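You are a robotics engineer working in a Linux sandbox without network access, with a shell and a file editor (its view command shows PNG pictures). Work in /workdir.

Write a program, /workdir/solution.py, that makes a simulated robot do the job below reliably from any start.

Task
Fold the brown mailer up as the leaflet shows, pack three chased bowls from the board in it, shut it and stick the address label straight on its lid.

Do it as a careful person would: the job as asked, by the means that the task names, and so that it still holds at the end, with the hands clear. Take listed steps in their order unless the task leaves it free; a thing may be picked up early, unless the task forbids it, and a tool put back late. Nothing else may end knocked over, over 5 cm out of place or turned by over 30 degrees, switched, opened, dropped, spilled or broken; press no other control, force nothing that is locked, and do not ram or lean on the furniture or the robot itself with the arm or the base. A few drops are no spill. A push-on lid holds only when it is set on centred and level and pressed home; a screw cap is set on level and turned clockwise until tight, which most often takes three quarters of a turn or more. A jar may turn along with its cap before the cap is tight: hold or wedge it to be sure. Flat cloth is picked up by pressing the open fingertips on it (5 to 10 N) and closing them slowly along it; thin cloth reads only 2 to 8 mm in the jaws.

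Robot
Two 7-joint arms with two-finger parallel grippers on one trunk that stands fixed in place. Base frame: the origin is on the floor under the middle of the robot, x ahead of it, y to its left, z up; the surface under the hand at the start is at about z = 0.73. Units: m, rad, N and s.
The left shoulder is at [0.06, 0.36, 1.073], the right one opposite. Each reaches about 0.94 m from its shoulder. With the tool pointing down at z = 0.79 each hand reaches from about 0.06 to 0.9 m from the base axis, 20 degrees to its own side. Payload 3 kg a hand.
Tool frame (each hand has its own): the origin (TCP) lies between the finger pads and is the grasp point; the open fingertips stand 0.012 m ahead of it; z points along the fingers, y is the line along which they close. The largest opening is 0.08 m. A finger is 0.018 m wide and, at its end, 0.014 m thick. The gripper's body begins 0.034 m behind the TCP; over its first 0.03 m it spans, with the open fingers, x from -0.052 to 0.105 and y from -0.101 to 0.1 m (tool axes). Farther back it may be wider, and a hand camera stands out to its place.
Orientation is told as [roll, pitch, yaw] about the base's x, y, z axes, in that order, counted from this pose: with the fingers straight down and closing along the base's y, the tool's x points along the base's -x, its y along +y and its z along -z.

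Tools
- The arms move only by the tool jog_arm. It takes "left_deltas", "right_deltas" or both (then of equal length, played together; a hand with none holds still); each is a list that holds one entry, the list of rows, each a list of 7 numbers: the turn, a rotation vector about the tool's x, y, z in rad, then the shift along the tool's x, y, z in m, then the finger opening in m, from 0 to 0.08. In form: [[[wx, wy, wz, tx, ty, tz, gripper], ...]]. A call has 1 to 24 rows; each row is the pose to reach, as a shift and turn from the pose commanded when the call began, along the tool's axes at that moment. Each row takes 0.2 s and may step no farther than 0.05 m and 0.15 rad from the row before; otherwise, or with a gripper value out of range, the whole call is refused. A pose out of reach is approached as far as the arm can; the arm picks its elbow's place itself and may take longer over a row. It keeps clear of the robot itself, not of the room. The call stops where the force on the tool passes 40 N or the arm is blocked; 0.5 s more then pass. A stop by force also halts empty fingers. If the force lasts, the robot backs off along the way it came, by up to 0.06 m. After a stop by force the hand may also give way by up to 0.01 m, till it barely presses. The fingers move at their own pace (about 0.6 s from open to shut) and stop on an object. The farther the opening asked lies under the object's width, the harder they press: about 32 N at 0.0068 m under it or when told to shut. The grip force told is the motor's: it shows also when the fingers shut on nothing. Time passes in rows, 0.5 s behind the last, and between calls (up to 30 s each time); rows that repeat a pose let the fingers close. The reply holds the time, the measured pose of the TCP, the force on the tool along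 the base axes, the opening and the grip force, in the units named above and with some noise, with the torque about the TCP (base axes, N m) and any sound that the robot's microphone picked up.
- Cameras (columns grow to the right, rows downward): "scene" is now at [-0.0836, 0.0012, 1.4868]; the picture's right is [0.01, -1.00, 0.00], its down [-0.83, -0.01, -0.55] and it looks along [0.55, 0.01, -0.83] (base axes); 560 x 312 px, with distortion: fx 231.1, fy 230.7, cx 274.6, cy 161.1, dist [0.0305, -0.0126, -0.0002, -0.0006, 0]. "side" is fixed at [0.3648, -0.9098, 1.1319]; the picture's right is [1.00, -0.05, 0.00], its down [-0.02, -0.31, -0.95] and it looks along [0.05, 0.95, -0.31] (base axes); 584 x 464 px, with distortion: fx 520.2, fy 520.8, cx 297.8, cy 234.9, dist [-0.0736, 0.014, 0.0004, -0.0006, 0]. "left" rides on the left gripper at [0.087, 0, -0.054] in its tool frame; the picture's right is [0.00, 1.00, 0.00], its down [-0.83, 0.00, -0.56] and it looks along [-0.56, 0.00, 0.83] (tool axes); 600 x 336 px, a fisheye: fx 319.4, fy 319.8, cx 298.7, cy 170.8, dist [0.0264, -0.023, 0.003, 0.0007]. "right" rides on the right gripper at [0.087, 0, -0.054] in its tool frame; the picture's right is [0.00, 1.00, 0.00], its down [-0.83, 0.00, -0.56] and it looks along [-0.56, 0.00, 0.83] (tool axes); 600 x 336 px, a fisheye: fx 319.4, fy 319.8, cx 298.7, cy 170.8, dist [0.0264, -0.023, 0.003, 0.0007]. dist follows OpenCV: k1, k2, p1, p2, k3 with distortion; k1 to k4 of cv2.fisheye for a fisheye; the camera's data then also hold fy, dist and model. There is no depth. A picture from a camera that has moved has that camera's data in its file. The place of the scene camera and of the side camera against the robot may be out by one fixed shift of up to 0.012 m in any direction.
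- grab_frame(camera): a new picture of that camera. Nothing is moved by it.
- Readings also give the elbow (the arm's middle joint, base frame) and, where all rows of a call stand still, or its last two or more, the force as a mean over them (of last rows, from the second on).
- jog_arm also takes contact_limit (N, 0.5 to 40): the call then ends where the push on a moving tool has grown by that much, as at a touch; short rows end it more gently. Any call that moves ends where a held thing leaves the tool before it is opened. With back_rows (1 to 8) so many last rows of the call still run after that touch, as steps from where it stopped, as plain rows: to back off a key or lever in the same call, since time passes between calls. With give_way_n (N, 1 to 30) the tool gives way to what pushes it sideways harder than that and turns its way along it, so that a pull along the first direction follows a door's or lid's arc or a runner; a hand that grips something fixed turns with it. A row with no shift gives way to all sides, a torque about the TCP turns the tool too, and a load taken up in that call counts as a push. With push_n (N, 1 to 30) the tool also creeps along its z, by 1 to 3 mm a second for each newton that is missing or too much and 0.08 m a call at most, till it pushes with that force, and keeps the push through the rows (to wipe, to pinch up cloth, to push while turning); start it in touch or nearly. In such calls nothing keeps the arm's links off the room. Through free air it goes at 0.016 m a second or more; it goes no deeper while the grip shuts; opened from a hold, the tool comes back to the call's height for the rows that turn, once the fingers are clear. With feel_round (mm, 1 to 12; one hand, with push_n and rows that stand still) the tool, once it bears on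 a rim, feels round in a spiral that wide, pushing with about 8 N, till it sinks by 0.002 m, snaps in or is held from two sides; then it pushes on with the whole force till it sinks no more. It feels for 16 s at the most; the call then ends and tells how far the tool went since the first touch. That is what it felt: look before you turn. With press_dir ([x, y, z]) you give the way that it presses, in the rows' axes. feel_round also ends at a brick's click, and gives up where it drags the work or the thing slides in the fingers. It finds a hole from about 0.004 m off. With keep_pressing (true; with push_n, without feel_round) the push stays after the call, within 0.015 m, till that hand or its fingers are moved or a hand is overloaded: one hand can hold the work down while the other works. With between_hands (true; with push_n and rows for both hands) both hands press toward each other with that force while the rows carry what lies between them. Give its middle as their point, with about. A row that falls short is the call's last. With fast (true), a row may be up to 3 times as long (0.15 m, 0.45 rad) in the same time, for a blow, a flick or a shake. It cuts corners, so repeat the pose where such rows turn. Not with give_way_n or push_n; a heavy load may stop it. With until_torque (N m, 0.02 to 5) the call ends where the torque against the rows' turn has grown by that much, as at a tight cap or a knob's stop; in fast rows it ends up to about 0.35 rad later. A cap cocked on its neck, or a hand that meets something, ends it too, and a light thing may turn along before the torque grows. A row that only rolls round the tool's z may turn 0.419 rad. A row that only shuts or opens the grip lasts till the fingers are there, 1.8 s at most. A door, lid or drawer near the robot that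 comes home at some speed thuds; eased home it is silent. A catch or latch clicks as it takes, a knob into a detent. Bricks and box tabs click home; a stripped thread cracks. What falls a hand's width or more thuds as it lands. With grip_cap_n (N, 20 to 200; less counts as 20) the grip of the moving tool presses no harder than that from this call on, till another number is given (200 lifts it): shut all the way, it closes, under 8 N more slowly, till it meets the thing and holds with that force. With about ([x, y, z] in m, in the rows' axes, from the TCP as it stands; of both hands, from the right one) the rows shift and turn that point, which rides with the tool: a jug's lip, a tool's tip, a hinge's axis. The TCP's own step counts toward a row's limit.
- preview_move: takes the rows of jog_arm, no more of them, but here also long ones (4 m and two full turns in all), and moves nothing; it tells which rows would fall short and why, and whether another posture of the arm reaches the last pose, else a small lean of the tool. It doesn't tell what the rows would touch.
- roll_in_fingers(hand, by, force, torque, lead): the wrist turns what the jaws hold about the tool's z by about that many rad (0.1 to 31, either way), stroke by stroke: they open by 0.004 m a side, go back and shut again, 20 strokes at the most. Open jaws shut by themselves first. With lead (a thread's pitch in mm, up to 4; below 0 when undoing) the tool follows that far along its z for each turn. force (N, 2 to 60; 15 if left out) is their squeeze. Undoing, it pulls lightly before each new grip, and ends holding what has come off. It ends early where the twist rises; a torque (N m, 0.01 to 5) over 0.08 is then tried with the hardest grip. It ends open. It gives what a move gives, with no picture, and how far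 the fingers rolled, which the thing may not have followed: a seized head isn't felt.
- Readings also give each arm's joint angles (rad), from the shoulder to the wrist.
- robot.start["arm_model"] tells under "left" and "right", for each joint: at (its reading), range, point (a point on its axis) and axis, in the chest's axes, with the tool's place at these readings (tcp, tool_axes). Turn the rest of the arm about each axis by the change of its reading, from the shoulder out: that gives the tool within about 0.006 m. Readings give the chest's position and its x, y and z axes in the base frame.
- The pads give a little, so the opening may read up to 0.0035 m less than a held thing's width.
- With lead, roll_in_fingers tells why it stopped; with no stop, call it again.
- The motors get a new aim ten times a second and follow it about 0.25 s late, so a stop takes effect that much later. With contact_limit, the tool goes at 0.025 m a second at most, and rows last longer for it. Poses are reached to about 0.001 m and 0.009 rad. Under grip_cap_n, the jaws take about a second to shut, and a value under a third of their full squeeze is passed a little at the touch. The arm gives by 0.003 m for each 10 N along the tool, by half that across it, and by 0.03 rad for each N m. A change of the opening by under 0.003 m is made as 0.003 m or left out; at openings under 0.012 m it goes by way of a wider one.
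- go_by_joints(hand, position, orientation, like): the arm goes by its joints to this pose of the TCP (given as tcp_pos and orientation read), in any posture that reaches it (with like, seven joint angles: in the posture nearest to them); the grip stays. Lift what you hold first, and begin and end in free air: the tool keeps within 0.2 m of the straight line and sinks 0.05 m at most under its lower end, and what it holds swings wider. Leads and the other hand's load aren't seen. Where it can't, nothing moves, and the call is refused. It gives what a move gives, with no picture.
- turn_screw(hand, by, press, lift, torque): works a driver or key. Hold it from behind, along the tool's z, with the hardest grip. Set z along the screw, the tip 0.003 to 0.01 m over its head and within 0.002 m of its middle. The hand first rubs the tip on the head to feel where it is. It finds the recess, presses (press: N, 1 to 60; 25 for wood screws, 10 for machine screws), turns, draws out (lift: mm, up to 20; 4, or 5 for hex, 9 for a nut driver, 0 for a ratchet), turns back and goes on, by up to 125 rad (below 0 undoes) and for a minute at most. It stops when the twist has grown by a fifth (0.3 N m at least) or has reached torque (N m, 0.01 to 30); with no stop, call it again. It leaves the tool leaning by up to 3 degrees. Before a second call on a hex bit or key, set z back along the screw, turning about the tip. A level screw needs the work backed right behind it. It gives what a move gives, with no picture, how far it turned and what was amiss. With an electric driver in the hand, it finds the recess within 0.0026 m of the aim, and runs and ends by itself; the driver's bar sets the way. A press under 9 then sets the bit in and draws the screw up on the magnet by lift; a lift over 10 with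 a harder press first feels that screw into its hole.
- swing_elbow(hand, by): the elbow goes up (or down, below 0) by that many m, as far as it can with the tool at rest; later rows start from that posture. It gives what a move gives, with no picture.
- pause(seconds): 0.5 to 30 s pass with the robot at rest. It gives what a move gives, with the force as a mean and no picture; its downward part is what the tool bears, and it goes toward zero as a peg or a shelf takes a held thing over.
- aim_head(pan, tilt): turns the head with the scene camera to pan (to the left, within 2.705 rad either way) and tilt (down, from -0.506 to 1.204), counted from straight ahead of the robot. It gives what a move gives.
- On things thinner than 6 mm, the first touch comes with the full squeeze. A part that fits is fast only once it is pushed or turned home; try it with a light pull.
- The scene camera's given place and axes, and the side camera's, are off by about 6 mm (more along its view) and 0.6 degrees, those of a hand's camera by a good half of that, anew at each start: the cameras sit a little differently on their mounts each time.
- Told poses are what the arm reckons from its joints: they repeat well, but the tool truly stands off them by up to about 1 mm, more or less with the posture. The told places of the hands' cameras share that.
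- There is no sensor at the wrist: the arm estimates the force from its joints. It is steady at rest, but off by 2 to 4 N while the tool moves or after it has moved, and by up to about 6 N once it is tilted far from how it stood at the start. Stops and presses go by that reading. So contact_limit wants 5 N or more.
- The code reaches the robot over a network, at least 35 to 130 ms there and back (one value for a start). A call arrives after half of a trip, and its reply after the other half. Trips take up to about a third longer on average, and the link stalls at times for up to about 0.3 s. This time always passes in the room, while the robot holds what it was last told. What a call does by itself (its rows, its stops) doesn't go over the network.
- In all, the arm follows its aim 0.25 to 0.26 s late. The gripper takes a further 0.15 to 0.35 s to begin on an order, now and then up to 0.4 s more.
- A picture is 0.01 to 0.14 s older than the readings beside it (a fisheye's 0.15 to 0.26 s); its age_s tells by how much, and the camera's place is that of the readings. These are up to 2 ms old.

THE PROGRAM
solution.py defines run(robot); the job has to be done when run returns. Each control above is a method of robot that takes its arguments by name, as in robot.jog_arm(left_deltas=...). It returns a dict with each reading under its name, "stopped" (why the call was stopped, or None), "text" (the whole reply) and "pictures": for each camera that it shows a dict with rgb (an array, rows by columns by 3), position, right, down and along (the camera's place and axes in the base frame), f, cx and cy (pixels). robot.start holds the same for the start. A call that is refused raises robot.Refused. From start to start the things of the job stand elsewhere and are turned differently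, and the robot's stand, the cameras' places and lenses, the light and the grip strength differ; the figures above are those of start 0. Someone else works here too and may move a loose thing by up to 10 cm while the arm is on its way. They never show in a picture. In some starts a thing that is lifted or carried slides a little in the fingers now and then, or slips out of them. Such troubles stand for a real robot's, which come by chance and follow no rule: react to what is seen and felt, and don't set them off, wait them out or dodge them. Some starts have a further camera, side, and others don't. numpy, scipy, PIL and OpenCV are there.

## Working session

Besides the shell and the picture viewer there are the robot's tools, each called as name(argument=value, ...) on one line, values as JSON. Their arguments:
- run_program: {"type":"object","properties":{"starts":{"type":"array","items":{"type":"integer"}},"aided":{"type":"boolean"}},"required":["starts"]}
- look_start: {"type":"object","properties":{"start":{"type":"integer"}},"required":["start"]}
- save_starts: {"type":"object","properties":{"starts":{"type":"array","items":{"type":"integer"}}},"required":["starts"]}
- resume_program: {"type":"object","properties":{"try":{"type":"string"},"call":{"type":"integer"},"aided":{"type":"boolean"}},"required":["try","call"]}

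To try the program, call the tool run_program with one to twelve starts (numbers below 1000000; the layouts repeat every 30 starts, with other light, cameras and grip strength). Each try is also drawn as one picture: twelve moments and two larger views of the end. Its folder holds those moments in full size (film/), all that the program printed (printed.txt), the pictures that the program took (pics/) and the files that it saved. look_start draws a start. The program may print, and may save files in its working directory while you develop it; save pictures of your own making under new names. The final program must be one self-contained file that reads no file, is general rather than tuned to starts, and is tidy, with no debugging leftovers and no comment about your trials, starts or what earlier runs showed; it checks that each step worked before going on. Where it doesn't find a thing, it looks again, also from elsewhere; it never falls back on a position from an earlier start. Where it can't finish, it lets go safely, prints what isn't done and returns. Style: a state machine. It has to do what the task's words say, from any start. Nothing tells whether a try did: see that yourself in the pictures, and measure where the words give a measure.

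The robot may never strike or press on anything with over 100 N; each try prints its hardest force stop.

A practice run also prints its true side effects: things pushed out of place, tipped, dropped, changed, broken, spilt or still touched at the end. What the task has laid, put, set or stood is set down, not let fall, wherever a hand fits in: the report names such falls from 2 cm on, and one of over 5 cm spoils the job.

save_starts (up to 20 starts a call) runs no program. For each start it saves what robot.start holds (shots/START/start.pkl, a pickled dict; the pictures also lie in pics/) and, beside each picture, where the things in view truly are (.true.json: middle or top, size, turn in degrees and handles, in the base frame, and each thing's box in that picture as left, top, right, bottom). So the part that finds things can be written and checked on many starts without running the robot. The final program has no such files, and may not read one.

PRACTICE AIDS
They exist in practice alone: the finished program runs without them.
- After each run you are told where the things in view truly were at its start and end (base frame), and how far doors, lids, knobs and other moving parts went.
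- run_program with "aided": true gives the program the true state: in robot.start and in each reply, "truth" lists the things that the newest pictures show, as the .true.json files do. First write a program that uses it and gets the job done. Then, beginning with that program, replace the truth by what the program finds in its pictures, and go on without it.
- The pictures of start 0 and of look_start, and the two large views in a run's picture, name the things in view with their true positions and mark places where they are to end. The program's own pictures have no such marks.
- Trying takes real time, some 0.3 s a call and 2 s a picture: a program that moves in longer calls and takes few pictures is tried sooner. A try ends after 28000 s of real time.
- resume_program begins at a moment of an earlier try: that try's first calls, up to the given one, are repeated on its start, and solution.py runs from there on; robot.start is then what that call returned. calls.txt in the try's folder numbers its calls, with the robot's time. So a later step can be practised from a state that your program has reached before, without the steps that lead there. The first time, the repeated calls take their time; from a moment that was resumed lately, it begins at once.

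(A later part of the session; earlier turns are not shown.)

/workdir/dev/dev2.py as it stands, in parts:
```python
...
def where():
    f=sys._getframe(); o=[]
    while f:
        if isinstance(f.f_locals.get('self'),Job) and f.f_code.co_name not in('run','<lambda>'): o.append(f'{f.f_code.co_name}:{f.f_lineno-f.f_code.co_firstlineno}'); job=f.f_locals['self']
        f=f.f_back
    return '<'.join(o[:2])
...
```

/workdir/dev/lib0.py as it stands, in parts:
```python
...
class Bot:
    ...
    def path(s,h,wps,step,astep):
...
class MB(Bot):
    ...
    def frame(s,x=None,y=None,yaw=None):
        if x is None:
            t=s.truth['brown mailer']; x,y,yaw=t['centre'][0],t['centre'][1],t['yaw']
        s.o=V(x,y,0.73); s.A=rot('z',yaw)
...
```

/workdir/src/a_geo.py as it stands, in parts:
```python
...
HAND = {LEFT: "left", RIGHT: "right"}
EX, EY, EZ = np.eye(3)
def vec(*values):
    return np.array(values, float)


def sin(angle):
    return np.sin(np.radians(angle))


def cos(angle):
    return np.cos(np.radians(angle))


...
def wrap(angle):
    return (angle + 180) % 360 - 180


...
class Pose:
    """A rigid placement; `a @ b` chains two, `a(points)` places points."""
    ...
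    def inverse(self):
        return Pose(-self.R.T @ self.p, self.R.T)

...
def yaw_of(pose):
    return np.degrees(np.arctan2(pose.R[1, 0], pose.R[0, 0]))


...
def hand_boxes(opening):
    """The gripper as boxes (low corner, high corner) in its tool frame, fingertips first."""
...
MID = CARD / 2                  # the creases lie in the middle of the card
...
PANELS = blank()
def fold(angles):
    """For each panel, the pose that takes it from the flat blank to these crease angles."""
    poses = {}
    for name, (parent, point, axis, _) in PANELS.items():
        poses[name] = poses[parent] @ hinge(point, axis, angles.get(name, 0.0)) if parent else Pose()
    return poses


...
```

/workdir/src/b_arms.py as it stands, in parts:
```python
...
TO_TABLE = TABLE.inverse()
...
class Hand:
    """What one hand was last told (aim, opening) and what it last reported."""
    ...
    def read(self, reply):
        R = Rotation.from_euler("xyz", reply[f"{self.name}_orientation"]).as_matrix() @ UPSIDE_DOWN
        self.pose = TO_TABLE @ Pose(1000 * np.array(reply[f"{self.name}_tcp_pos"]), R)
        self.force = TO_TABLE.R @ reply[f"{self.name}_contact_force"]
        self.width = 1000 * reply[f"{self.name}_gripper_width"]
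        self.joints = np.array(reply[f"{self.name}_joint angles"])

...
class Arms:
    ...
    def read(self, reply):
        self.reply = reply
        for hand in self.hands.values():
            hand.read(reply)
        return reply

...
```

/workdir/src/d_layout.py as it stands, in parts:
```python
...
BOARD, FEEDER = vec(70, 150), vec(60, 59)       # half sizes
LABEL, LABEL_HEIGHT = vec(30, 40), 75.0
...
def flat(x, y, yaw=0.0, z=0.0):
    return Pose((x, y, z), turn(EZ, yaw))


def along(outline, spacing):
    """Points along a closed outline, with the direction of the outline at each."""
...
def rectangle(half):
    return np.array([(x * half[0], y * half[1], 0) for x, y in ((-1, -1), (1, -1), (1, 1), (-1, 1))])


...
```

View /workdir/v/m.png

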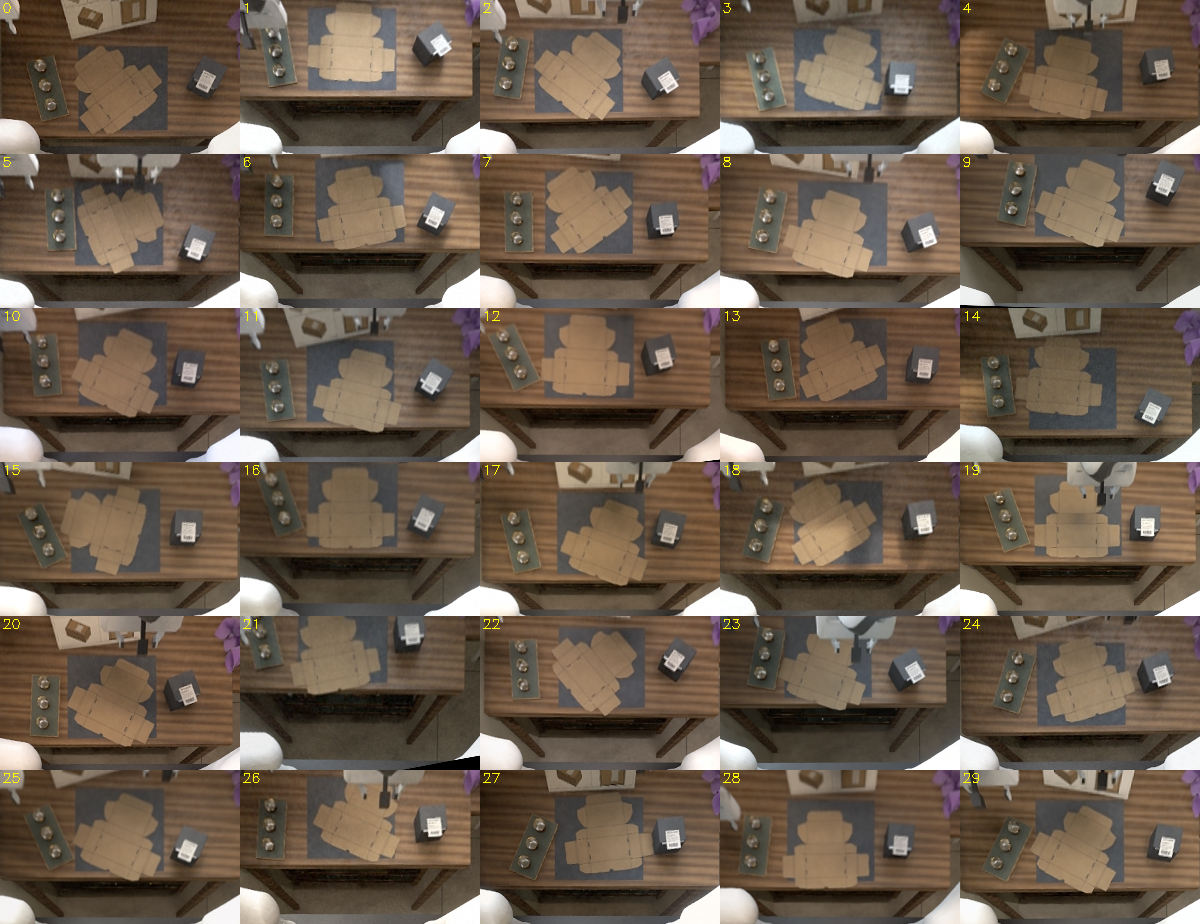

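```bash
cd /workdir; cat > src/d_view.py <<'E'


# ---------------------------------------------------------------- pictures

COARSE, MEDIUM, FINE = 3.5, 1.5, 0.5    # blurs of the edge map, in pixels
FAINT_EDGE = 0.025                      # change of log brightness per pixel
MISSING_EDGE = 0.3                      # what a pixel of outline costs where the picture shows no edge


class View:
    """One picture with the place of its camera, and a map of the edges that it shows."""

    def __init__(self, camera, picture, mount, hands):
        self.camera, self.picture = camera, picture
        axes = np.column_stack([picture[axis] for axis in ("right", "down", "along")])
        self.told = TO_TABLE @ Pose(1000 * np.array(picture["position"]), axes)
        self.pose = self.told @ mount
        self.colours = cv2.GaussianBlur(np.log(np.float32(picture["rgb"]) + 12), (0, 0), 0.7)
        dx, dy = (cv2.Sobel(self.colours, -1, *order, scale=1 / 8) for order in ((1, 0), (0, 1)))
        xx, xy, yy = (dx * dx).sum(2), (dx * dy).sum(2), (dy * dy).sum(2)
        energy = cv2.GaussianBlur(xx + yy, (0, 0), 2) + FAINT_EDGE ** 2
        self.open = self.unblocked(hands)
        edges = np.dstack([(yy - xx) / energy, -2 * xy / energy, np.ones_like(xx)]) * self.open[..., None]
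        self.edges = {blur: cv2.GaussianBlur(edges, (0, 0), blur) for blur in (COARSE, MEDIUM, FINE)}

    def unblocked(self, hands):
        """The part of the picture that the grippers leave open."""
        mask = np.ones(self.colours.shape[:2], np.uint8)
        corners = np.array(list(np.ndindex(3, 3, 3))) / 2
        for hand in hands:
            for low, high in hand_boxes(hand.width)[:6 if hand.name == self.camera else None]:
                points = hand.pose(low - 2 + corners * (high - low + 4))
                points = points[self.pose.inverse()(points)[:, 2] > 5]
                if len(points):
                    cv2.fillConvexPoly(mask, cv2.convexHull(np.int32(self.project(points))), 0)
        return np.float32(cv2.erode(mask, np.ones((7, 7))))

    def project(self, points):
        local, lens = self.pose.inverse()(points), self.picture["dist"]
        x, y, z = local[..., 0], local[..., 1], local[..., 2]
        if self.picture["model"] == "fisheye":
            radius = np.hypot(x, y) + 1e-9
            angle = np.minimum(np.arctan2(radius, z), 1.4)
            scale = angle * np.polyval([*lens[::-1], 1], angle ** 2) / radius
            x, y = x * scale, y * scale
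        else:
            x, y = (np.clip(value / np.maximum(z, 1), -2, 2) for value in (x, y))
            r2 = np.minimum(x * x + y * y, 3)
            scale = np.polyval([lens[4], lens[1], lens[0], 1], r2)
            x, y = (x * scale + 2 * lens[2] * x * y + lens[3] * (r2 + 2 * x * x),
                    y * scale + 2 * lens[3] * x * y + lens[2] * (r2 + 2 * y * y))
        return np.stack([self.picture["f"] * x + self.picture["cx"], self.picture["fy"] * y + self.picture["cy"]], -1)

    def sample(self, image, pixels):
        rows = np.float32(pixels).reshape(-1, pixels.shape[-2], 2)
        values = [cv2.remap(image, rows[n:n + 30000], None, cv2.INTER_LINEAR) for n in range(0, len(rows), 30000)]
        return np.concatenate(values).reshape(*pixels.shape[:-1], -1)

    def trace(self, strokes, blur):
        """For short strokes (pairs of points): how strongly an edge runs along each, and how much of it is in view."""
        first, last = self.project(strokes[..., 0, :]), self.project(strokes[..., 1, :])
        x, y = np.moveaxis(last - first, -1, 0)
        length = np.hypot(x, y) + 1e-9
        straight, diagonal, shown = np.moveaxis(self.sample(self.edges[blur], (first + last) / 2), -1, 0)
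        return (straight * (x * x - y * y) + diagonal * 2 * x * y) / length, shown * length

    def support(self, strokes, blur):
        """How well the picture bears an outline out, in pixels of edge."""
        if not strokes.size:
            return np.zeros(strokes.shape[:-3])
        edge, length = self.trace(strokes, blur)
        return (edge - MISSING_EDGE * length).sum(-1)


def strokes_of(outline, spacing):
    points, directions = along(outline, spacing)
    return points[:, None] + directions[:, None] * [[-spacing / 2], [spacing / 2]]


def circle(radius):
    return np.array([(radius * cos(angle), radius * sin(angle), 0) for angle in range(0, 360, 10)])


def climb(score, count):
    """The nearest peak of a smooth function of `count` values, starting from zero."""
    def descent(values):
        slope = [(score(values - step) - score(values + step)) / 0.5 for step in 0.25 * np.eye(count)]
        return -score(values), np.array(slope)

    return optimize.minimize(descent, np.zeros(count), jac=True, method="L-BFGS-B",
                             options={"maxiter": 10 + 2 * count, "maxls": 6, "ftol": 1e-5}).x


def nudged(pose, x, y, yaw):
    return flat(pose.p[0] + x, pose.p[1] + y, yaw_of(pose) + yaw, pose.p[2])


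def support(sights, pose, blur):
    """Sums up how well outlines, each paired with a view, fit at this pose."""
    return sum(view.support(pose(strokes), blur) for view, strokes in sights)


def settle(sights, pose):
    """The pose near the given one at which the outlines fit best."""
    for blur in (COARSE, MEDIUM, FINE):
        pose = nudged(pose, *climb(lambda values: support(sights, nudged(pose, *values), blur), 3))
    return pose


def search(sights, pose, reach, turns, spacing, count=4, blur=COARSE):
    """The `count` best poses, far enough apart, within `reach` (x, y) of the given one and turned by one of `turns`."""
    axes = [np.arange(-size, size + 1, spacing) for size in reach]
    shifts = np.stack(np.meshgrid(*axes, 0, indexing="ij"), -1).reshape(-1, 3)
    sparse = [(view, strokes[::len(strokes) // 100 + 1]) for view, strokes in sights]
    scores = np.array([sum(view.support(nudged(pose, 0, 0, yaw)(strokes) + shifts[:, None, None], blur)
                           for view, strokes in sparse) for yaw in turns])
    found = []
    for _ in range(count):
        row, column = np.unravel_index(scores.argmax(), scores.shape)
        found.append(nudged(pose, *shifts[column, :2], turns[row]))
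        scores[:, np.linalg.norm(shifts - shifts[column], axis=1) < 2.5 * spacing] = -np.inf
    return found


class Outline:
    """The edges and creases of the mailer, cut into short strokes."""

    SPACING, CORNER = 6.0, vec(-230, -130)

    def __init__(self):
        self.chart = np.full((430, 460), -1, np.int32)
        for number, panel in enumerate(PANELS.values()):
            cv2.fillPoly(self.chart, [np.int32(16 * (panel[3][:, :2] - self.CORNER))], number, shift=4)
        pieces = []
        for number, (_, crease, axis, outline) in enumerate(PANELS.values()):
            for point, direction in zip(*along(outline, self.SPACING)):
                outward = np.cross(direction, EZ)
                outward *= 1 if self.panel_at(point - 3 * outward) == number else -1
                beyond = self.panel_at(point + 2 * outward)
                child = beyond if beyond >= 0 and list(PANELS.values())[beyond][0] == list(PANELS)[number] else -1
                if not number or np.linalg.norm(np.cross(point - crease, axis)) > 0.1:
                    pieces.append((number, child, point, direction, outward))
        self.panel, self.child, self.points, self.directions, self.outward = map(np.array, zip(*pieces))

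    def panel_at(self, points):
        column, row = np.moveaxis(np.int32(np.clip(points[..., :2] - self.CORNER + 0.5, 0, (459, 429))), -1, 0)
        return self.chart[row, column]

    def seen_from(self, eye, angles):
        """The strokes that show from `eye`, all in the mailer's frame."""
        poses = fold(angles).values()
        turns, shifts = np.array([pose.R for pose in poses]), np.array([pose.p for pose in poses])
        points, directions, outward = (np.einsum("nij,nj->ni", turns[self.panel], values)
                                       for values in (self.points, self.directions, self.outward))
        points += shifts[self.panel]
        normal, next_normal = turns[self.panel, :, 2], turns[self.child, :, 2]
        facing, next_facing, edge_on = (((eye - points) * way).sum(1)[:, None] > 0 for way in (normal, next_normal, outward))
        bend = (normal * next_normal).sum(1)
        corner = (normal + next_normal) / np.maximum(1 + bend, 0.8)[:, None] * np.where(facing & next_facing, 1, -0.6)
        points += MID * np.where(self.child[:, None] < 0, normal * np.where(facing, 1, -1) * ~edge_on, corner)
        local, eyes = (points - shifts[:, None]) @ turns, (eye - shifts[:, None]) @ turns
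        share = (local[..., 2] - MID) / (local[..., 2] - eyes[..., 2] + 1e-9)
        crossed = self.panel_at(local + share[..., None] * (eyes - local)) == np.arange(len(turns))[:, None]
        hidden = (crossed & (share * np.linalg.norm(eye - points, axis=1) > 2.5) & (share < 1)).any(0)
        shown = ~hidden & ((self.child < 0) | (bend < 0.9))
        return points[shown, None] + directions[shown, None] * [[-self.SPACING / 2], [self.SPACING / 2]]
E
cat > dev/v0.py <<'E'
import sys,pickle,json,glob,os,time
os.chdir('/workdir')
for f in 'src/a_geo.py src/b_arms.py src/c_moves.py src/d_layout.py src/d_view.py src/d_scene.py dev/dev2.py'.split():
    if os.path.exists(f): exec(compile(open(f).read(),f,'exec'))
def tpose(t):
    p=TO_TABLE(1000*np.array(t['centre'])); return flat(p[0],p[1],t['yaw']+90,p[2])
S0=pickle.load(open('shots/0/start.pkl','rb'))
def hands_of(reply): return [Hand(s,{**S0,**reply}) for s in HAND]
def shot(n):
    s=pickle.load(open(f'shots/{n}/start.pkl','rb')); T={}
    for f in glob.glob(f'shots/{n}/pics/*.true.json'):
        d=json.load(open(f))
        for t in (d if isinstance(d,list) else d['things']): T[t['name']+(str(t['centre']) if 'bowl' in t['name'] else '')]=t
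    return s,T
def draw(view,*strokes,k=1.5):
    im=(255*(np.array(view.picture['rgb'])/255.)**.7).astype(np.uint8); im[view.open==0]//=2; im=cv2.resize(im,None,fx=k,fy=k,interpolation=cv2.INTER_CUBIC)
    for s in strokes:
        for u in view.project(s.mean(-2)).reshape(-1,2): cv2.circle(im,tuple(np.int32(((u+.5)*k-.5)*16).tolist()),8,(0,255,255),-1,cv2.LINE_AA,4)
    return im
def sheet(ims,cols=2):
    ims=[cv2.resize(i,ims[0].shape[1::-1]) for i in ims]
    while len(ims)%cols: ims.append(ims[0]*0)
    cv2.imwrite('v/s.png',np.vstack([np.hstack(ims[i:i+cols]) for i in range(0,len(ims),cols)])[...,::-1])
def err(a,b): return np.r_[(a.p-b.p)[:2],wrap(yaw_of(a)-yaw_of(b))]
E
cat > dev/v1.py <<'E'
exec(open('/workdir/dev/v0.py').read())
O=Outline(); print(len(O.panel),(O.child>=0).sum())
def q(view,st):
    e,l=view.trace(st,FINE); return e.sum()/l.sum()
for n in range(30):
    s,T=shot(n); t=time.time(); v=View('scene',s['pictures']['scene'],Pose(),hands_of(s))
    st=O.seen_from(vec(0,-500,750),{}); sights=[(v,st)]
    c=[settle(sights,p) for p in search(sights,flat(0,520),(200,230),np.arange(-180,180,6),12,3,MEDIUM)]
    sc=[support(sights,p,FINE) for p in c]; B=c[np.argmax(sc)]
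    o=f"{n} M{err(B,tpose(T['brown mailer'])).round()} {np.sort(sc)[::-1].round()} q{q(v,B(st)):.2f}"
    for name,half,c0,reach in (('address label',LABEL,flat(320,520,0,75),(170,260)),('board',BOARD,flat(-350,520,0,10),(170,260))):
        sg=[(v,strokes_of(rectangle(half),8))]
        c=[settle(sg,p) for p in search(sg,c0,reach,np.arange(-90,90,10 if half is LABEL else 6),6 if half is LABEL else 8,4,MEDIUM)]
        sc=[support(sg,p,FINE) for p in c]; P=c[np.argmax(sc)]
        o+=f" {name[0]}{err(P,tpose(T[name])).round() if name in T else P.p.round()} {np.sort(sc)[:-3:-1].round()}"
    print(o,f'{time.time()-t:.0f}s',flush=True)
E
python3 dev/v1.py | sed 's/\. / /g; s/\.\]/]/g; s/  */ /g'
```

```text
678 318
0 M[ 7 10 0] [471 471 95] q1.23 a[14 10 0] [107 53] b[ 2 7 -1] [180 102] 2s
1 M[3 7 0] [403 117 80] q1.25 a[6 8 0] [79 72] b[ -74 -129 -100] [156 108] 2s
2 M[-14 -3 1] [503 114 85] q1.34 a[-10 3 1] [110 69] b[-16 -8 1] [159 158] 2s
3 M[-20 3 1] [393 143 94] q1.23 a[-20 4 -0] [67 48] b[ -95 -120 -103] [146 145] 2s
4 M[-15 2 -0] [435 434 87] q1.33 a[-14 -1 -0] [89 57] b[-452 386 10] [125 111] 2s
5 M[-13 3 -0] [366 130 55] q1.17 a[-10 -1 1] [78 54] b[-11 2 1] [189 189] 2s
6 M[-8 16 0] [508 158 114] q1.27 a[-5 15 0] [103 73] b[-12 16 0] [168 167] 2s
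7 M[-11 10 -0] [423 114 83] q1.36 a[-14 7 -1] [91 50] b[-103 -63 -93] [158 158] 2s
8 M[ 4 1 -1] [338 134 85] q1.06 a[12 -2 -0] [89 53] b[ -89 -171 -79] [144 123] 2s
9 M[-9 -2 0] [456 150 90] q1.22 a[-2 -2 -0] [82 48] b[-458 526 10] [207 162] 2s
10 M[ 6 19 0] [357 87 41] q1.15 a[ 8 19 -0] [77 77] b[ 6 17 -0] [114 94] 2s
11 M[ -7 -11 0] [379 134 88] q1.14 a[ -8 -10 1] [75 62] b[-410 487 10] [122 107] 2s
12 M[-12 10 -0] [364 139 128] q1.15 a[-5 6 -1] [78 48] b[-18 9 -0] [112 110] 2s
13 M[ 9 -5 1] [451 118 117] q1.25 a[ 7 -3 0] [108 55] b[13 -8 -0] [202 160] 2s
14 M[ 6 -1 -0] [492 156 139] q1.20 a[5 2 0] [147 77] b[ 9 -2 0] [193 138] 2s
15 M[20 8 -0] [339 162 124] q1.23 a[26 10 0] [75 55] b[ -64 -99 -117] [120 120] 2s
16 M[ 6 37 -1] [307 143 141] q1.04 a[12 32 -0] [63 56] b[-488 524 10] [113 85] 2s
17 M[-3 -2 -0] [519 67 50] q1.32 a[-4 -3 -1] [88 60] b[-392 499 10] [192 143] 2s
18 M[-14 0 0] [366 115 115] q1.21 a[-10 -0 -2] [77 61] b[ 165 -130 -74] [118 104] 2s
19 M[-15 -9 0] [364 157 94] q1.15 a[-20 -14 1] [120 61] b[-12 -12 0] [209 136] 2s
20 M[ 3 -2 -0] [584 121 77] q1.42 a[ 6 -1 -0] [128 75] b[ 0 -4 -0] [227 162] 2s
21 M[ 6 26 0] [215 133 101] q0.85 a[ 208 -195 -97] [61 55] b[-232 433 10] [115 115] 2s
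22 M[ 2 -2 -0] [260 100 78] q0.97 a[-6 -8 0] [77 42] b[10 -0 -1] [139 134] 2s
23 M[-17 0 0] [318 177 112] q1.10 a[-21 -1 0] [112 65] b[ 110 -300 -79] [190 144] 2s
24 M[-1 11 1] [410 113 109] q1.29 a[ 1 15 -0] [81 45] b[-112 -179 -72] [159 120] 2s
25 M[-9 2 0] [383 123 70] q1.16 a[-6 -0 -1] [69 47] b[-354 558 10] [126 112] 2s
26 M[-3 15 1] [242 104 93] q1.12 a[-3 13 -0] [83 64] b[214 -96 -87] [111 102] 2s
27 M[-12 10 0] [534 220 219] q1.31 a[-9 8 -0] [117 65] b[-329 508 10] [250 178] 2s
28 M[-4 0 -1] [370 132 113] q1.13 a[-5 -2 -1] [68 45] b[ 1 2 -1] [116 115] 2s
29 M[-7 -5 0] [470 137 135] q1.38 a[-6 -2 -0] [92 47] b[-7 -8 0] [147 147] 2s
```

```bash
cd /workdir; ls; ls src dev; wc -l src/*.py dev/*.py; cat src/a_geo.py
```

```text
cam.py
dev
geo.py
pics
runs
shots
solution.py
src
start0
v
dev:
chk.py
dev.py
dev2.py
dry.py
dry0.py
e1.py
e10.py
e11.py
e12.py
e13.py
e14.py
e15.py
e16.py
e17.py
e18.py
e19.py
e2.py
e20.py
e3.py
e4.py
e5.py
e6.py
e7.py
e8.py
e9.py
fake.py
k2.py
kin.py
lg.py
lib0.py
mk
mk2
o1.py
o2.py
opt.py
opt_ear.py
r1.py
r2.py
scan.py
show.py
stage.py
steps.py
t1.py
t2.py
t3.py
t4.py
t5.py
t6.py
truth.py
v0.py
v1.py

src:
a_geo.py
b_arms.py
c_moves.py
d_layout.py
d_view.py
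e_job.py
   166 src/a_geo.py
   229 src/b_arms.py
   171 src/c_moves.py
    87 src/d_layout.py
   166 src/d_view.py
   561 src/e_job.py
    53 dev/chk.py
    73 dev/dev.py
    54 dev/dev2.py
    18 dev/dry.py
    85 dev/dry0.py
    27 dev/e1.py
    20 dev/e10.py
    34 dev/e11.py
    29 dev/e12.py
    32 dev/e13.py
    32 dev/e14.py
    23 dev/e15.py
     7 dev/e16.py
     9 dev/e17.py
     2 dev/e18.py
     7 dev/e19.py
    18 dev/e2.py
    13 dev/e20.py
    23 dev/e3.py
    37 dev/e4.py
    37 dev/e5.py
    44 dev/e6.py
    32 dev/e7.py
    23 dev/e8.py
    22 dev/e9.py
    27 dev/fake.py
    27 dev/k2.py
    29 dev/kin.py
    13 dev/lg.py
    97 dev/lib0.py
    25 dev/o1.py
    15 dev/o2.py
    27 dev/opt.py
    30 dev/opt_ear.py
     7 dev/r1.py
    20 dev/r2.py
    48 dev/scan.py
     9 dev/show.py
    19 dev/stage.py
   242 dev/steps.py
     7 dev/t1.py
    13 dev/t2.py
    12 dev/t3.py
     7 dev/t4.py
    13 dev/t5.py
    13 dev/t6.py
    43 dev/truth.py
    24 dev/v0.py
    16 dev/v1.py
  2917 total
"""Folds a roll-end mailer, packs three bowls in it, shuts it and labels it.

Lengths are in mm and angles in degrees, except where the robot's own calls are made.
The mailer's frame has its origin on the table under the middle of the base, X toward
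the right side wall, Y toward the lid and Z up.
"""
import re

import cv2
import numpy as np
from scipy import ndimage, optimize
from scipy.spatial.transform import Rotation

LEFT, RIGHT = -1, 1
HAND = {LEFT: "left", RIGHT: "right"}
EX, EY, EZ = np.eye(3)


def vec(*values):
    return np.array(values, float)


def sin(angle):
    return np.sin(np.radians(angle))


def cos(angle):
    return np.cos(np.radians(angle))


def turn(axis, angle):
    return Rotation.from_rotvec(np.radians(angle) * np.asarray(axis, float)).as_matrix()


def wrap(angle):
    return (angle + 180) % 360 - 180


def steps(first, last, size):
    """Evenly spaced values after `first` up to `last`, at most `size` apart."""
    return np.linspace(first, last, int(np.ceil(abs(last - first) / size - 1e-9)) + 1)[1:]


class Pose:
    """A rigid placement; `a @ b` chains two, `a(points)` places points."""

    def __init__(self, p=(0, 0, 0), R=np.eye(3)):
        self.p, self.R = np.array(p, float), R

    def __matmul__(self, other):
        return Pose(self(other.p), self.R @ other.R)

    def __call__(self, points):
        return np.asarray(points, float) @ self.R.T + self.p

    def inverse(self):
        return Pose(-self.R.T @ self.p, self.R.T)

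    def shifted(self, *shift):
        return Pose(self.p + shift, self.R)


def yaw_of(pose):
    return np.degrees(np.arctan2(pose.R[1, 0], pose.R[0, 0]))


def hinge(point, axis, angle):
    R = turn(axis, angle)
    return Pose(point - R @ np.asarray(point, float), R)


# ---------------------------------------------------------------- the hand

TIP = 11.7                      # how far the fingertips stand ahead of the TCP
DOWN = np.diag([1.0, -1.0, -1.0])


def attitude(side, heading, lean=0.0, toward=0.0):
    """Axes of a hand that points down with its camera toward `heading` and whose wrist
    then leans toward `toward`. Headings count from outward (0) to backward (90)."""
    if side == LEFT:
        heading, toward = 180 - heading, 180 - toward
    return turn((-sin(toward), cos(toward), 0), lean) @ turn(EZ, heading) @ DOWN


def place(point, R, on_tool=(0, 0, TIP)):
    """The tool pose with axes R that brings the tool's point `on_tool` to `point`."""
    return Pose(np.asarray(point, float) - R @ np.asarray(on_tool, float), R)


def hand_boxes(opening):
    """The gripper as boxes (low corner, high corner) in its tool frame, fingertips first."""
    half = opening / 2
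    boxes = []
    for reach, top, end in ((14, -9, TIP), (19, -19, -9), (26, -34, -19)):
        boxes += [((-9, half, top), (9, half + reach, end)), ((-9, -half - reach, top), (9, -half, end))]
    boxes += [((-20, -102, -70), (20, 102, -34)), ((-26, -102, -108), (26, 102, -70)),
              ((-52, -16, -80), (-20, 16, -36)), ((20, -7, -85), (80, 7, -58)),
              ((70, -20, -85), (108, 20, -41)), ((-42, -42, -270), (42, 42, -108))]
    return np.array(boxes, float)


# ---------------------------------------------------------------- the blank

CARD = 3.0
MID = CARD / 2                  # the creases lie in the middle of the card
HALF_DEPTH, HALF_WIDTH = 59.0, 103.2
FRONT_HEIGHT, WALL_HEIGHT = 52.5, 53.2
WALL_TOP, INNER_HEIGHT = 6.7, 51.4
LID_DEPTH, TUCK_DEPTH = 114.4, 47.4
EAR_X, WING_X, WING_DEPTH = 100.0, 92.0, 44.0
LID_Y = HALF_DEPTH + WALL_HEIGHT
TUCK_Y = LID_Y + LID_DEPTH


def blank():
    """Panels of the flat blank: name -> (parent, point on its crease, crease axis, outline)."""
    def mirrored(half):
        return half + [(-x, y) for x, y in half[::-1]]

    def arc(x, y, radius, first, last, count):
        return [(x + radius * cos(a), y + radius * sin(a)) for a in np.linspace(first, last, count)]

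    edge, end = -HALF_DEPTH - FRONT_HEIGHT, TUCK_Y + TUCK_DEPTH
    panels = {
        "base": (None, (0, 0), EX, mirrored([(HALF_WIDTH, -HALF_DEPTH), (HALF_WIDTH, HALF_DEPTH)])),
        "front": ("base", (0, -HALF_DEPTH), -EX,
                  mirrored(arc(0, edge, 10, 80, 0, 5) + [(EAR_X, edge), (EAR_X, -HALF_DEPTH)])),
        "back": ("base", (0, HALF_DEPTH), EX, mirrored([(EAR_X, HALF_DEPTH), (EAR_X, LID_Y)])),
        "lid": ("back", (0, LID_Y), EX, mirrored([(WING_X, LID_Y), (WING_X, TUCK_Y)])),
        "tuck": ("lid", (0, TUCK_Y), EX, mirrored([(88, TUCK_Y)] + arc(68, end - 20, 20, 0, 90, 6))),
    }
    top_x = HALF_WIDTH + WALL_HEIGHT
    inner_x = top_x + WALL_TOP
    end_x = inner_x + INNER_HEIGHT
    ear = [(EAR_X, 62), (155, 62), (155, 95), (132, 109), (EAR_X, 110)]
    wing = [(WING_X, 114), (107, 120), (120, 131), (130, 146), (136, 164), (136, 204), (WING_X, 220)]
    inner = [(inner_x, -56.5), (end_x, -53.5), (end_x, -42), (end_x + 3, -42), (end_x + 3, -20), (end_x, -20)]
    inner += [(x, -y) for x, y in inner[::-1]]
    for side, name in HAND.items():
        def add(part, parent, x, outline):
            panels[f"{name} {part}"] = (parent, (side * x, 0), -side * EY, [(side * u, v) for u, v in outline])

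        add("front ear", "front", EAR_X, [(x, -y) for x, y in ear])
        add("back ear", "back", EAR_X, ear)
        add("wing", "lid", WING_X, wing)
        add("outer", "base", HALF_WIDTH, [(HALF_WIDTH, -60.5), (top_x, -60.5), (top_x, 60.5), (HALF_WIDTH, 60.5)])
        add("top", f"{name} outer", top_x, [(top_x, -58), (inner_x, -58), (inner_x, 58), (top_x, 58)])
        add("inner", f"{name} top", inner_x, inner)
    return {name: (parent, vec(*point, MID), axis, np.array([(x, y, MID) for x, y in outline]))
            for name, (parent, point, axis, outline) in panels.items()}


PANELS = blank()


def fold(angles):
    """For each panel, the pose that takes it from the flat blank to these crease angles."""
    poses = {}
    for name, (parent, point, axis, _) in PANELS.items():
        poses[name] = poses[parent] @ hinge(point, axis, angles.get(name, 0.0)) if parent else Pose()
    return poses


def part(side, name):
    return f"{HAND[side]} {name}"
```

```bash
cd /workdir; cat src/b_arms.py
```

```text
# ---------------------------------------------------------------- the arms

TABLE = Pose((0, 0, 730), turn(EZ, -90))    # the working frame, as the robot's base sees it
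TO_TABLE = TABLE.inverse()
UPSIDE_DOWN = np.diag([-1.0, 1.0, -1.0])    # the tool's axes where its orientation reads zero
UPPER_ARM = 2
SHOULDER, WRIST = vec(360, 60, 343), vec(0, 0, -207)
STRAY = 30.0                    # mm by which a move by the joints may leave the straight line
ROW_SHIFT, ROW_TURN, ROWS = 48.0, 8.4, 24
GENTLE = 3.0                    # mm a row for coming into touch
OVERLOAD, SLIPPED = "passed its limit", "left the tool"
MID_HEADING = -52.0             # the middle of the wrist's range


class Failed(Exception):
    """A step did not work out."""


def lean_and_heading(side, R):
    """Splits a hand's axes into a lean (rotation vector) and a heading within the wrist's range."""
    axis = np.cross(EZ, -R[:, 2])
    size = np.linalg.norm(axis)
    lean = axis * np.arctan2(size, -R[2, 2]) / max(size, 1e-9)
    camera = Rotation.from_rotvec(-lean).apply(R[:, 0])
    heading = np.degrees(np.arctan2(camera[1], side * camera[0]))
    return lean, MID_HEADING + wrap(heading - MID_HEADING)


def between(side, a, b, shares):
    """Poses on the way from a to b that keep the wrist within its range."""
    (lean_a, heading_a), (lean_b, heading_b) = lean_and_heading(side, a.R), lean_and_heading(side, b.R)
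    return [Pose(a.p + s * (b.p - a.p),
                 Rotation.from_rotvec(lean_a + s * (lean_b - lean_a)).as_matrix()
                 @ attitude(side, heading_a + s * (heading_b - heading_a))) for s in shares]


def clear_of_shoulder(side, point):
    """The point, moved ahead if need be so that the elbow does not fold up to its stop."""
    x, y, z = point
    return vec(x, max(y, SHOULDER[1] + np.sqrt(max(340 ** 2 - (side * x - SHOULDER[0]) ** 2, 240 ** 2))), z)


def turn_size(a, b):
    return np.degrees(Rotation.from_matrix(a.R.T @ b.R).magnitude())


class Hand:
    """What one hand was last told (aim, opening) and what it last reported."""

    def __init__(self, side, start):
        self.side, self.name = side, HAND[side]
        self.model = {key: np.array(value) for key, value in start["arm_model"][self.name].items()
                      if key in ("at", "range", "point", "axis", "tcp", "tool_axes")}
        self.chest = TO_TABLE @ Pose(1000 * np.array(start["chest position"]))
        self.limits = self.model["range"].T + [[0.12], [-0.12]]
        self.read(start)
        self.aim, self.opening = self.pose, min(self.width, 80.0)

    def read(self, reply):
        R = Rotation.from_euler("xyz", reply[f"{self.name}_orientation"]).as_matrix() @ UPSIDE_DOWN
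        self.pose = TO_TABLE @ Pose(1000 * np.array(reply[f"{self.name}_tcp_pos"]), R)
        self.force = TO_TABLE.R @ reply[f"{self.name}_contact_force"]
        self.width = 1000 * reply[f"{self.name}_gripper_width"]
        self.joints = np.array(reply[f"{self.name}_joint angles"])

    def linkage(self, joints):
        """The joints' places and the tool's pose at these joint angles."""
        pose, points = self.chest, []
        for point, axis, angle in zip(1000 * self.model["point"], self.model["axis"], joints - self.model["at"]):
            points.append(pose(point))
            pose = pose @ hinge(point, axis / np.linalg.norm(axis), np.degrees(angle))
        return np.array(points), pose @ Pose(1000 * self.model["tcp"], self.model["tool_axes"].T)

    def swivel(self, joints):
        """How far the elbow is swung outward about the line from shoulder to wrist."""
        shoulder, elbow, wrist = self.linkage(joints)[0][1::2]
        level = np.cross(wrist - shoulder, EZ)
        up = np.cross(level, wrist - shoulder) / np.linalg.norm(wrist - shoulder)
        return np.degrees(np.arctan2(self.side * level @ (elbow - shoulder), up @ (elbow - shoulder)))

    def solve(self, pose, joints, misposture):
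        """Joint angles near `joints` that put the tool at `pose` and keep `misposture` small."""
        def misfit(joints):
            tool = self.linkage(joints)[1]
            twist = Rotation.from_matrix(tool.R @ pose.R.T).as_rotvec()
            return np.hstack([tool.p - pose.p, 300 * twist, misposture(joints)])

        return optimize.least_squares(misfit, np.clip(joints, *self.limits), bounds=self.limits, ftol=1e-4).x

    def postures(self, pose, elbow):
        """Joint angles on the way from an upright tool, with the arm in an upright plane, to the pose
        with the elbow swung out by `elbow`; the wrist stays where it is."""
        lean, heading = lean_and_heading(self.side, pose.R)
        upright = place(pose(WRIST), attitude(self.side, heading), WRIST)
        bearing = np.arctan2(SHOULDER[0] - self.side * upright.p[0], upright.p[1] - SHOULDER[1])
        joints = [bearing, 0.2, 0, 2.2, 0, 0.9, bearing - np.radians(heading + 90)]
        postures = [self.solve(upright, joints, lambda joints: 2 * joints[UPPER_ARM])]
        shares = steps(0, 1, 12 / max(abs(elbow), np.degrees(np.linalg.norm(lean)), 1))
        for share, tilted in zip(shares, between(self.side, upright, pose, shares)):
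            def misposture(joints):
                return 0.05 * (self.swivel(joints) - share * elbow) if elbow else 2 * joints[UPPER_ARM]

            postures.append(self.solve(place(pose(WRIST), tilted.R, WRIST), postures[-1], misposture))
        return postures

    def route(self, first, last, splits=3):
        """Postures up to `last` that keep the tool near the straight line from where `first` has it."""
        joints = (first + last) / 2
        middle = between(self.side, self.linkage(first)[1], self.linkage(last)[1], [0.5])[0]
        stray = self.linkage(joints)[1]
        if not splits or np.linalg.norm(stray.p - middle.p) + turn_size(stray, middle) < STRAY:
            return [last]
        joints = self.solve(middle, joints, lambda other: 3 * (other - joints))
        return self.route(first, joints, splits - 1) + self.route(joints, last, splits - 1)

    def row(self, pose, opening):
        step = self.aim.inverse() @ pose
        return [*map(float, Rotation.from_matrix(step.R).as_rotvec()), *map(float, step.p / 1000), opening / 1000]


class Arms:
    """Moves the hands along lists of poses; a number in such a list sets the finger opening."""

    def __init__(self, robot):
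        self.robot = robot
        self.hands = {side: Hand(side, robot.start) for side in HAND}
        self.reply = robot.start

    def __getitem__(self, side):
        return self.hands[side]

    def read(self, reply):
        self.reply = reply
        for hand in self.hands.values():
            hand.read(reply)
        return reply

    def rows(self, paths, pace):
        """Cuts the paths into rows; the hands pass their n-th poses together."""
        legs = {}
        for side, path in paths.items():
            pose, opening, legs[side] = self[side].aim, self[side].opening, []
            for item in path:
                if isinstance(item, Pose):
                    legs[side].append((pose, item, opening))
                    pose = item
                else:
                    opening = float(item)
            if not path or not isinstance(path[-1], Pose):
                legs[side].append((pose, pose, opening))
        rows = {side: [] for side in paths}
        for n in range(max(map(len, legs.values()))):
            now = {side: leg[n] if n < len(leg) else (leg[-1][1], *leg[-1][1:]) for side, leg in legs.items()}
            count = 1
            for side, (a, b, _) in now.items():
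                way = between(side, a, b, np.linspace(0, 1, 9))
                turned = 8 * max(map(turn_size, way, way[1:]))
                count = max(count, np.linalg.norm(b.p - a.p) / pace, turned / ROW_TURN)
            for side, (a, b, opening) in now.items():
                rows[side] += [(pose, opening) for pose in between(side, a, b, steps(0, 1, 1 / count))]
        return rows

    def jog(self, rows, **options):
        """One call of the robot; tells how many rows it played, and why if not all."""
        deltas = {f"{HAND[side]}_deltas": [[self[side].row(*row) for row in rows[side]]] for side in rows}
        reply = self.read(self.robot.jog_arm(**deltas, **options))
        short = re.search("out of reach.*", reply["text"])
        trouble = reply["stopped"] or (short and short[0])
        for side in rows:
            self[side].aim, self[side].opening = rows[side][-1]
        if not trouble:
            return ROWS, None
        for side in HAND if OVERLOAD in trouble else rows:
            self[side].aim = self[side].pose
        row = re.search(r"row (\d+)", trouble)
        return int(row[1]) - 1 if row else 0, trouble

    def work(self, paths, pace=10.0, carrying=False, **options):
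        """Plays the paths at `pace` mm a row at most. The hands may be in touch with something.
        A stop by a jolt, or by card that yields in the fingers, is taken up again."""
        rows, setbacks = self.rows(paths, pace), 0
        resting = {side: [self[side].aim] for side in HAND if side not in paths}
        while any(rows.values()):
            played, trouble = self.jog({side: rows[side][:ROWS] for side in rows}, **options)
            rows = {side: rows[side][max(played - bool(trouble), 0):] for side in rows}
            if trouble:
                setbacks += 1
                if setbacks > 3 or not (OVERLOAD in trouble or (SLIPPED in trouble and not carrying)):
                    raise Failed(trouble)
                if resting and OVERLOAD in trouble:
                    self.jog(self.first_rows(resting))
                again = self.first_rows({side: [rows[side][0][1], rows[side][0][0]] for side in rows}, whole=True)
                rows = {side: again[side] + rows[side][1:] for side in rows}

    def first_rows(self, paths, whole=False):
        return {side: rows if whole else rows[:ROWS] for side, rows in self.rows(paths, GENTLE).items()}

    def go(self, paths, pace=ROW_SHIFT, **options):
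        """A move that ends in free air, where the readings tell what the aims truly are."""
        self.work(paths, pace, **options)
        for side in paths:
            self[side].aim = self[side].pose

    def ease(self, *sides):
        """Takes the pressure off hands that press on something, without letting them slide."""
        self.work({side: [self[side].pose, self[side].pose.shifted(0, 0, 4)] for side in sides}, GENTLE)

    def travel(self, side, pose, elbow=0):
        """A move through free air by the joints, which leaves the arm in a known posture."""
        hand = self[side]
        last = hand.postures(pose, elbow)[-1]
        if np.abs(last - hand.joints).max() < 0.03:
            return self.go({side: [pose]})
        for joints in hand.route(hand.joints, last):
            goal = TABLE @ hand.linkage(joints)[1]
            orientation = Rotation.from_matrix(goal.R @ UPSIDE_DOWN).as_euler("xyz")
            reply = self.read(self.robot.go_by_joints(hand=hand.name, position=(goal.p / 1000).tolist(),
                                                      orientation=orientation.tolist(), like=joints.tolist()))
            hand.aim = hand.pose
            if reply["stopped"]:
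                raise Failed(reply["stopped"])

    def grip(self, side, opening, **options):
        self.work({side: [opening]}, **options)

    def wait(self, seconds):
        self.read(self.robot.pause(seconds=seconds))
```

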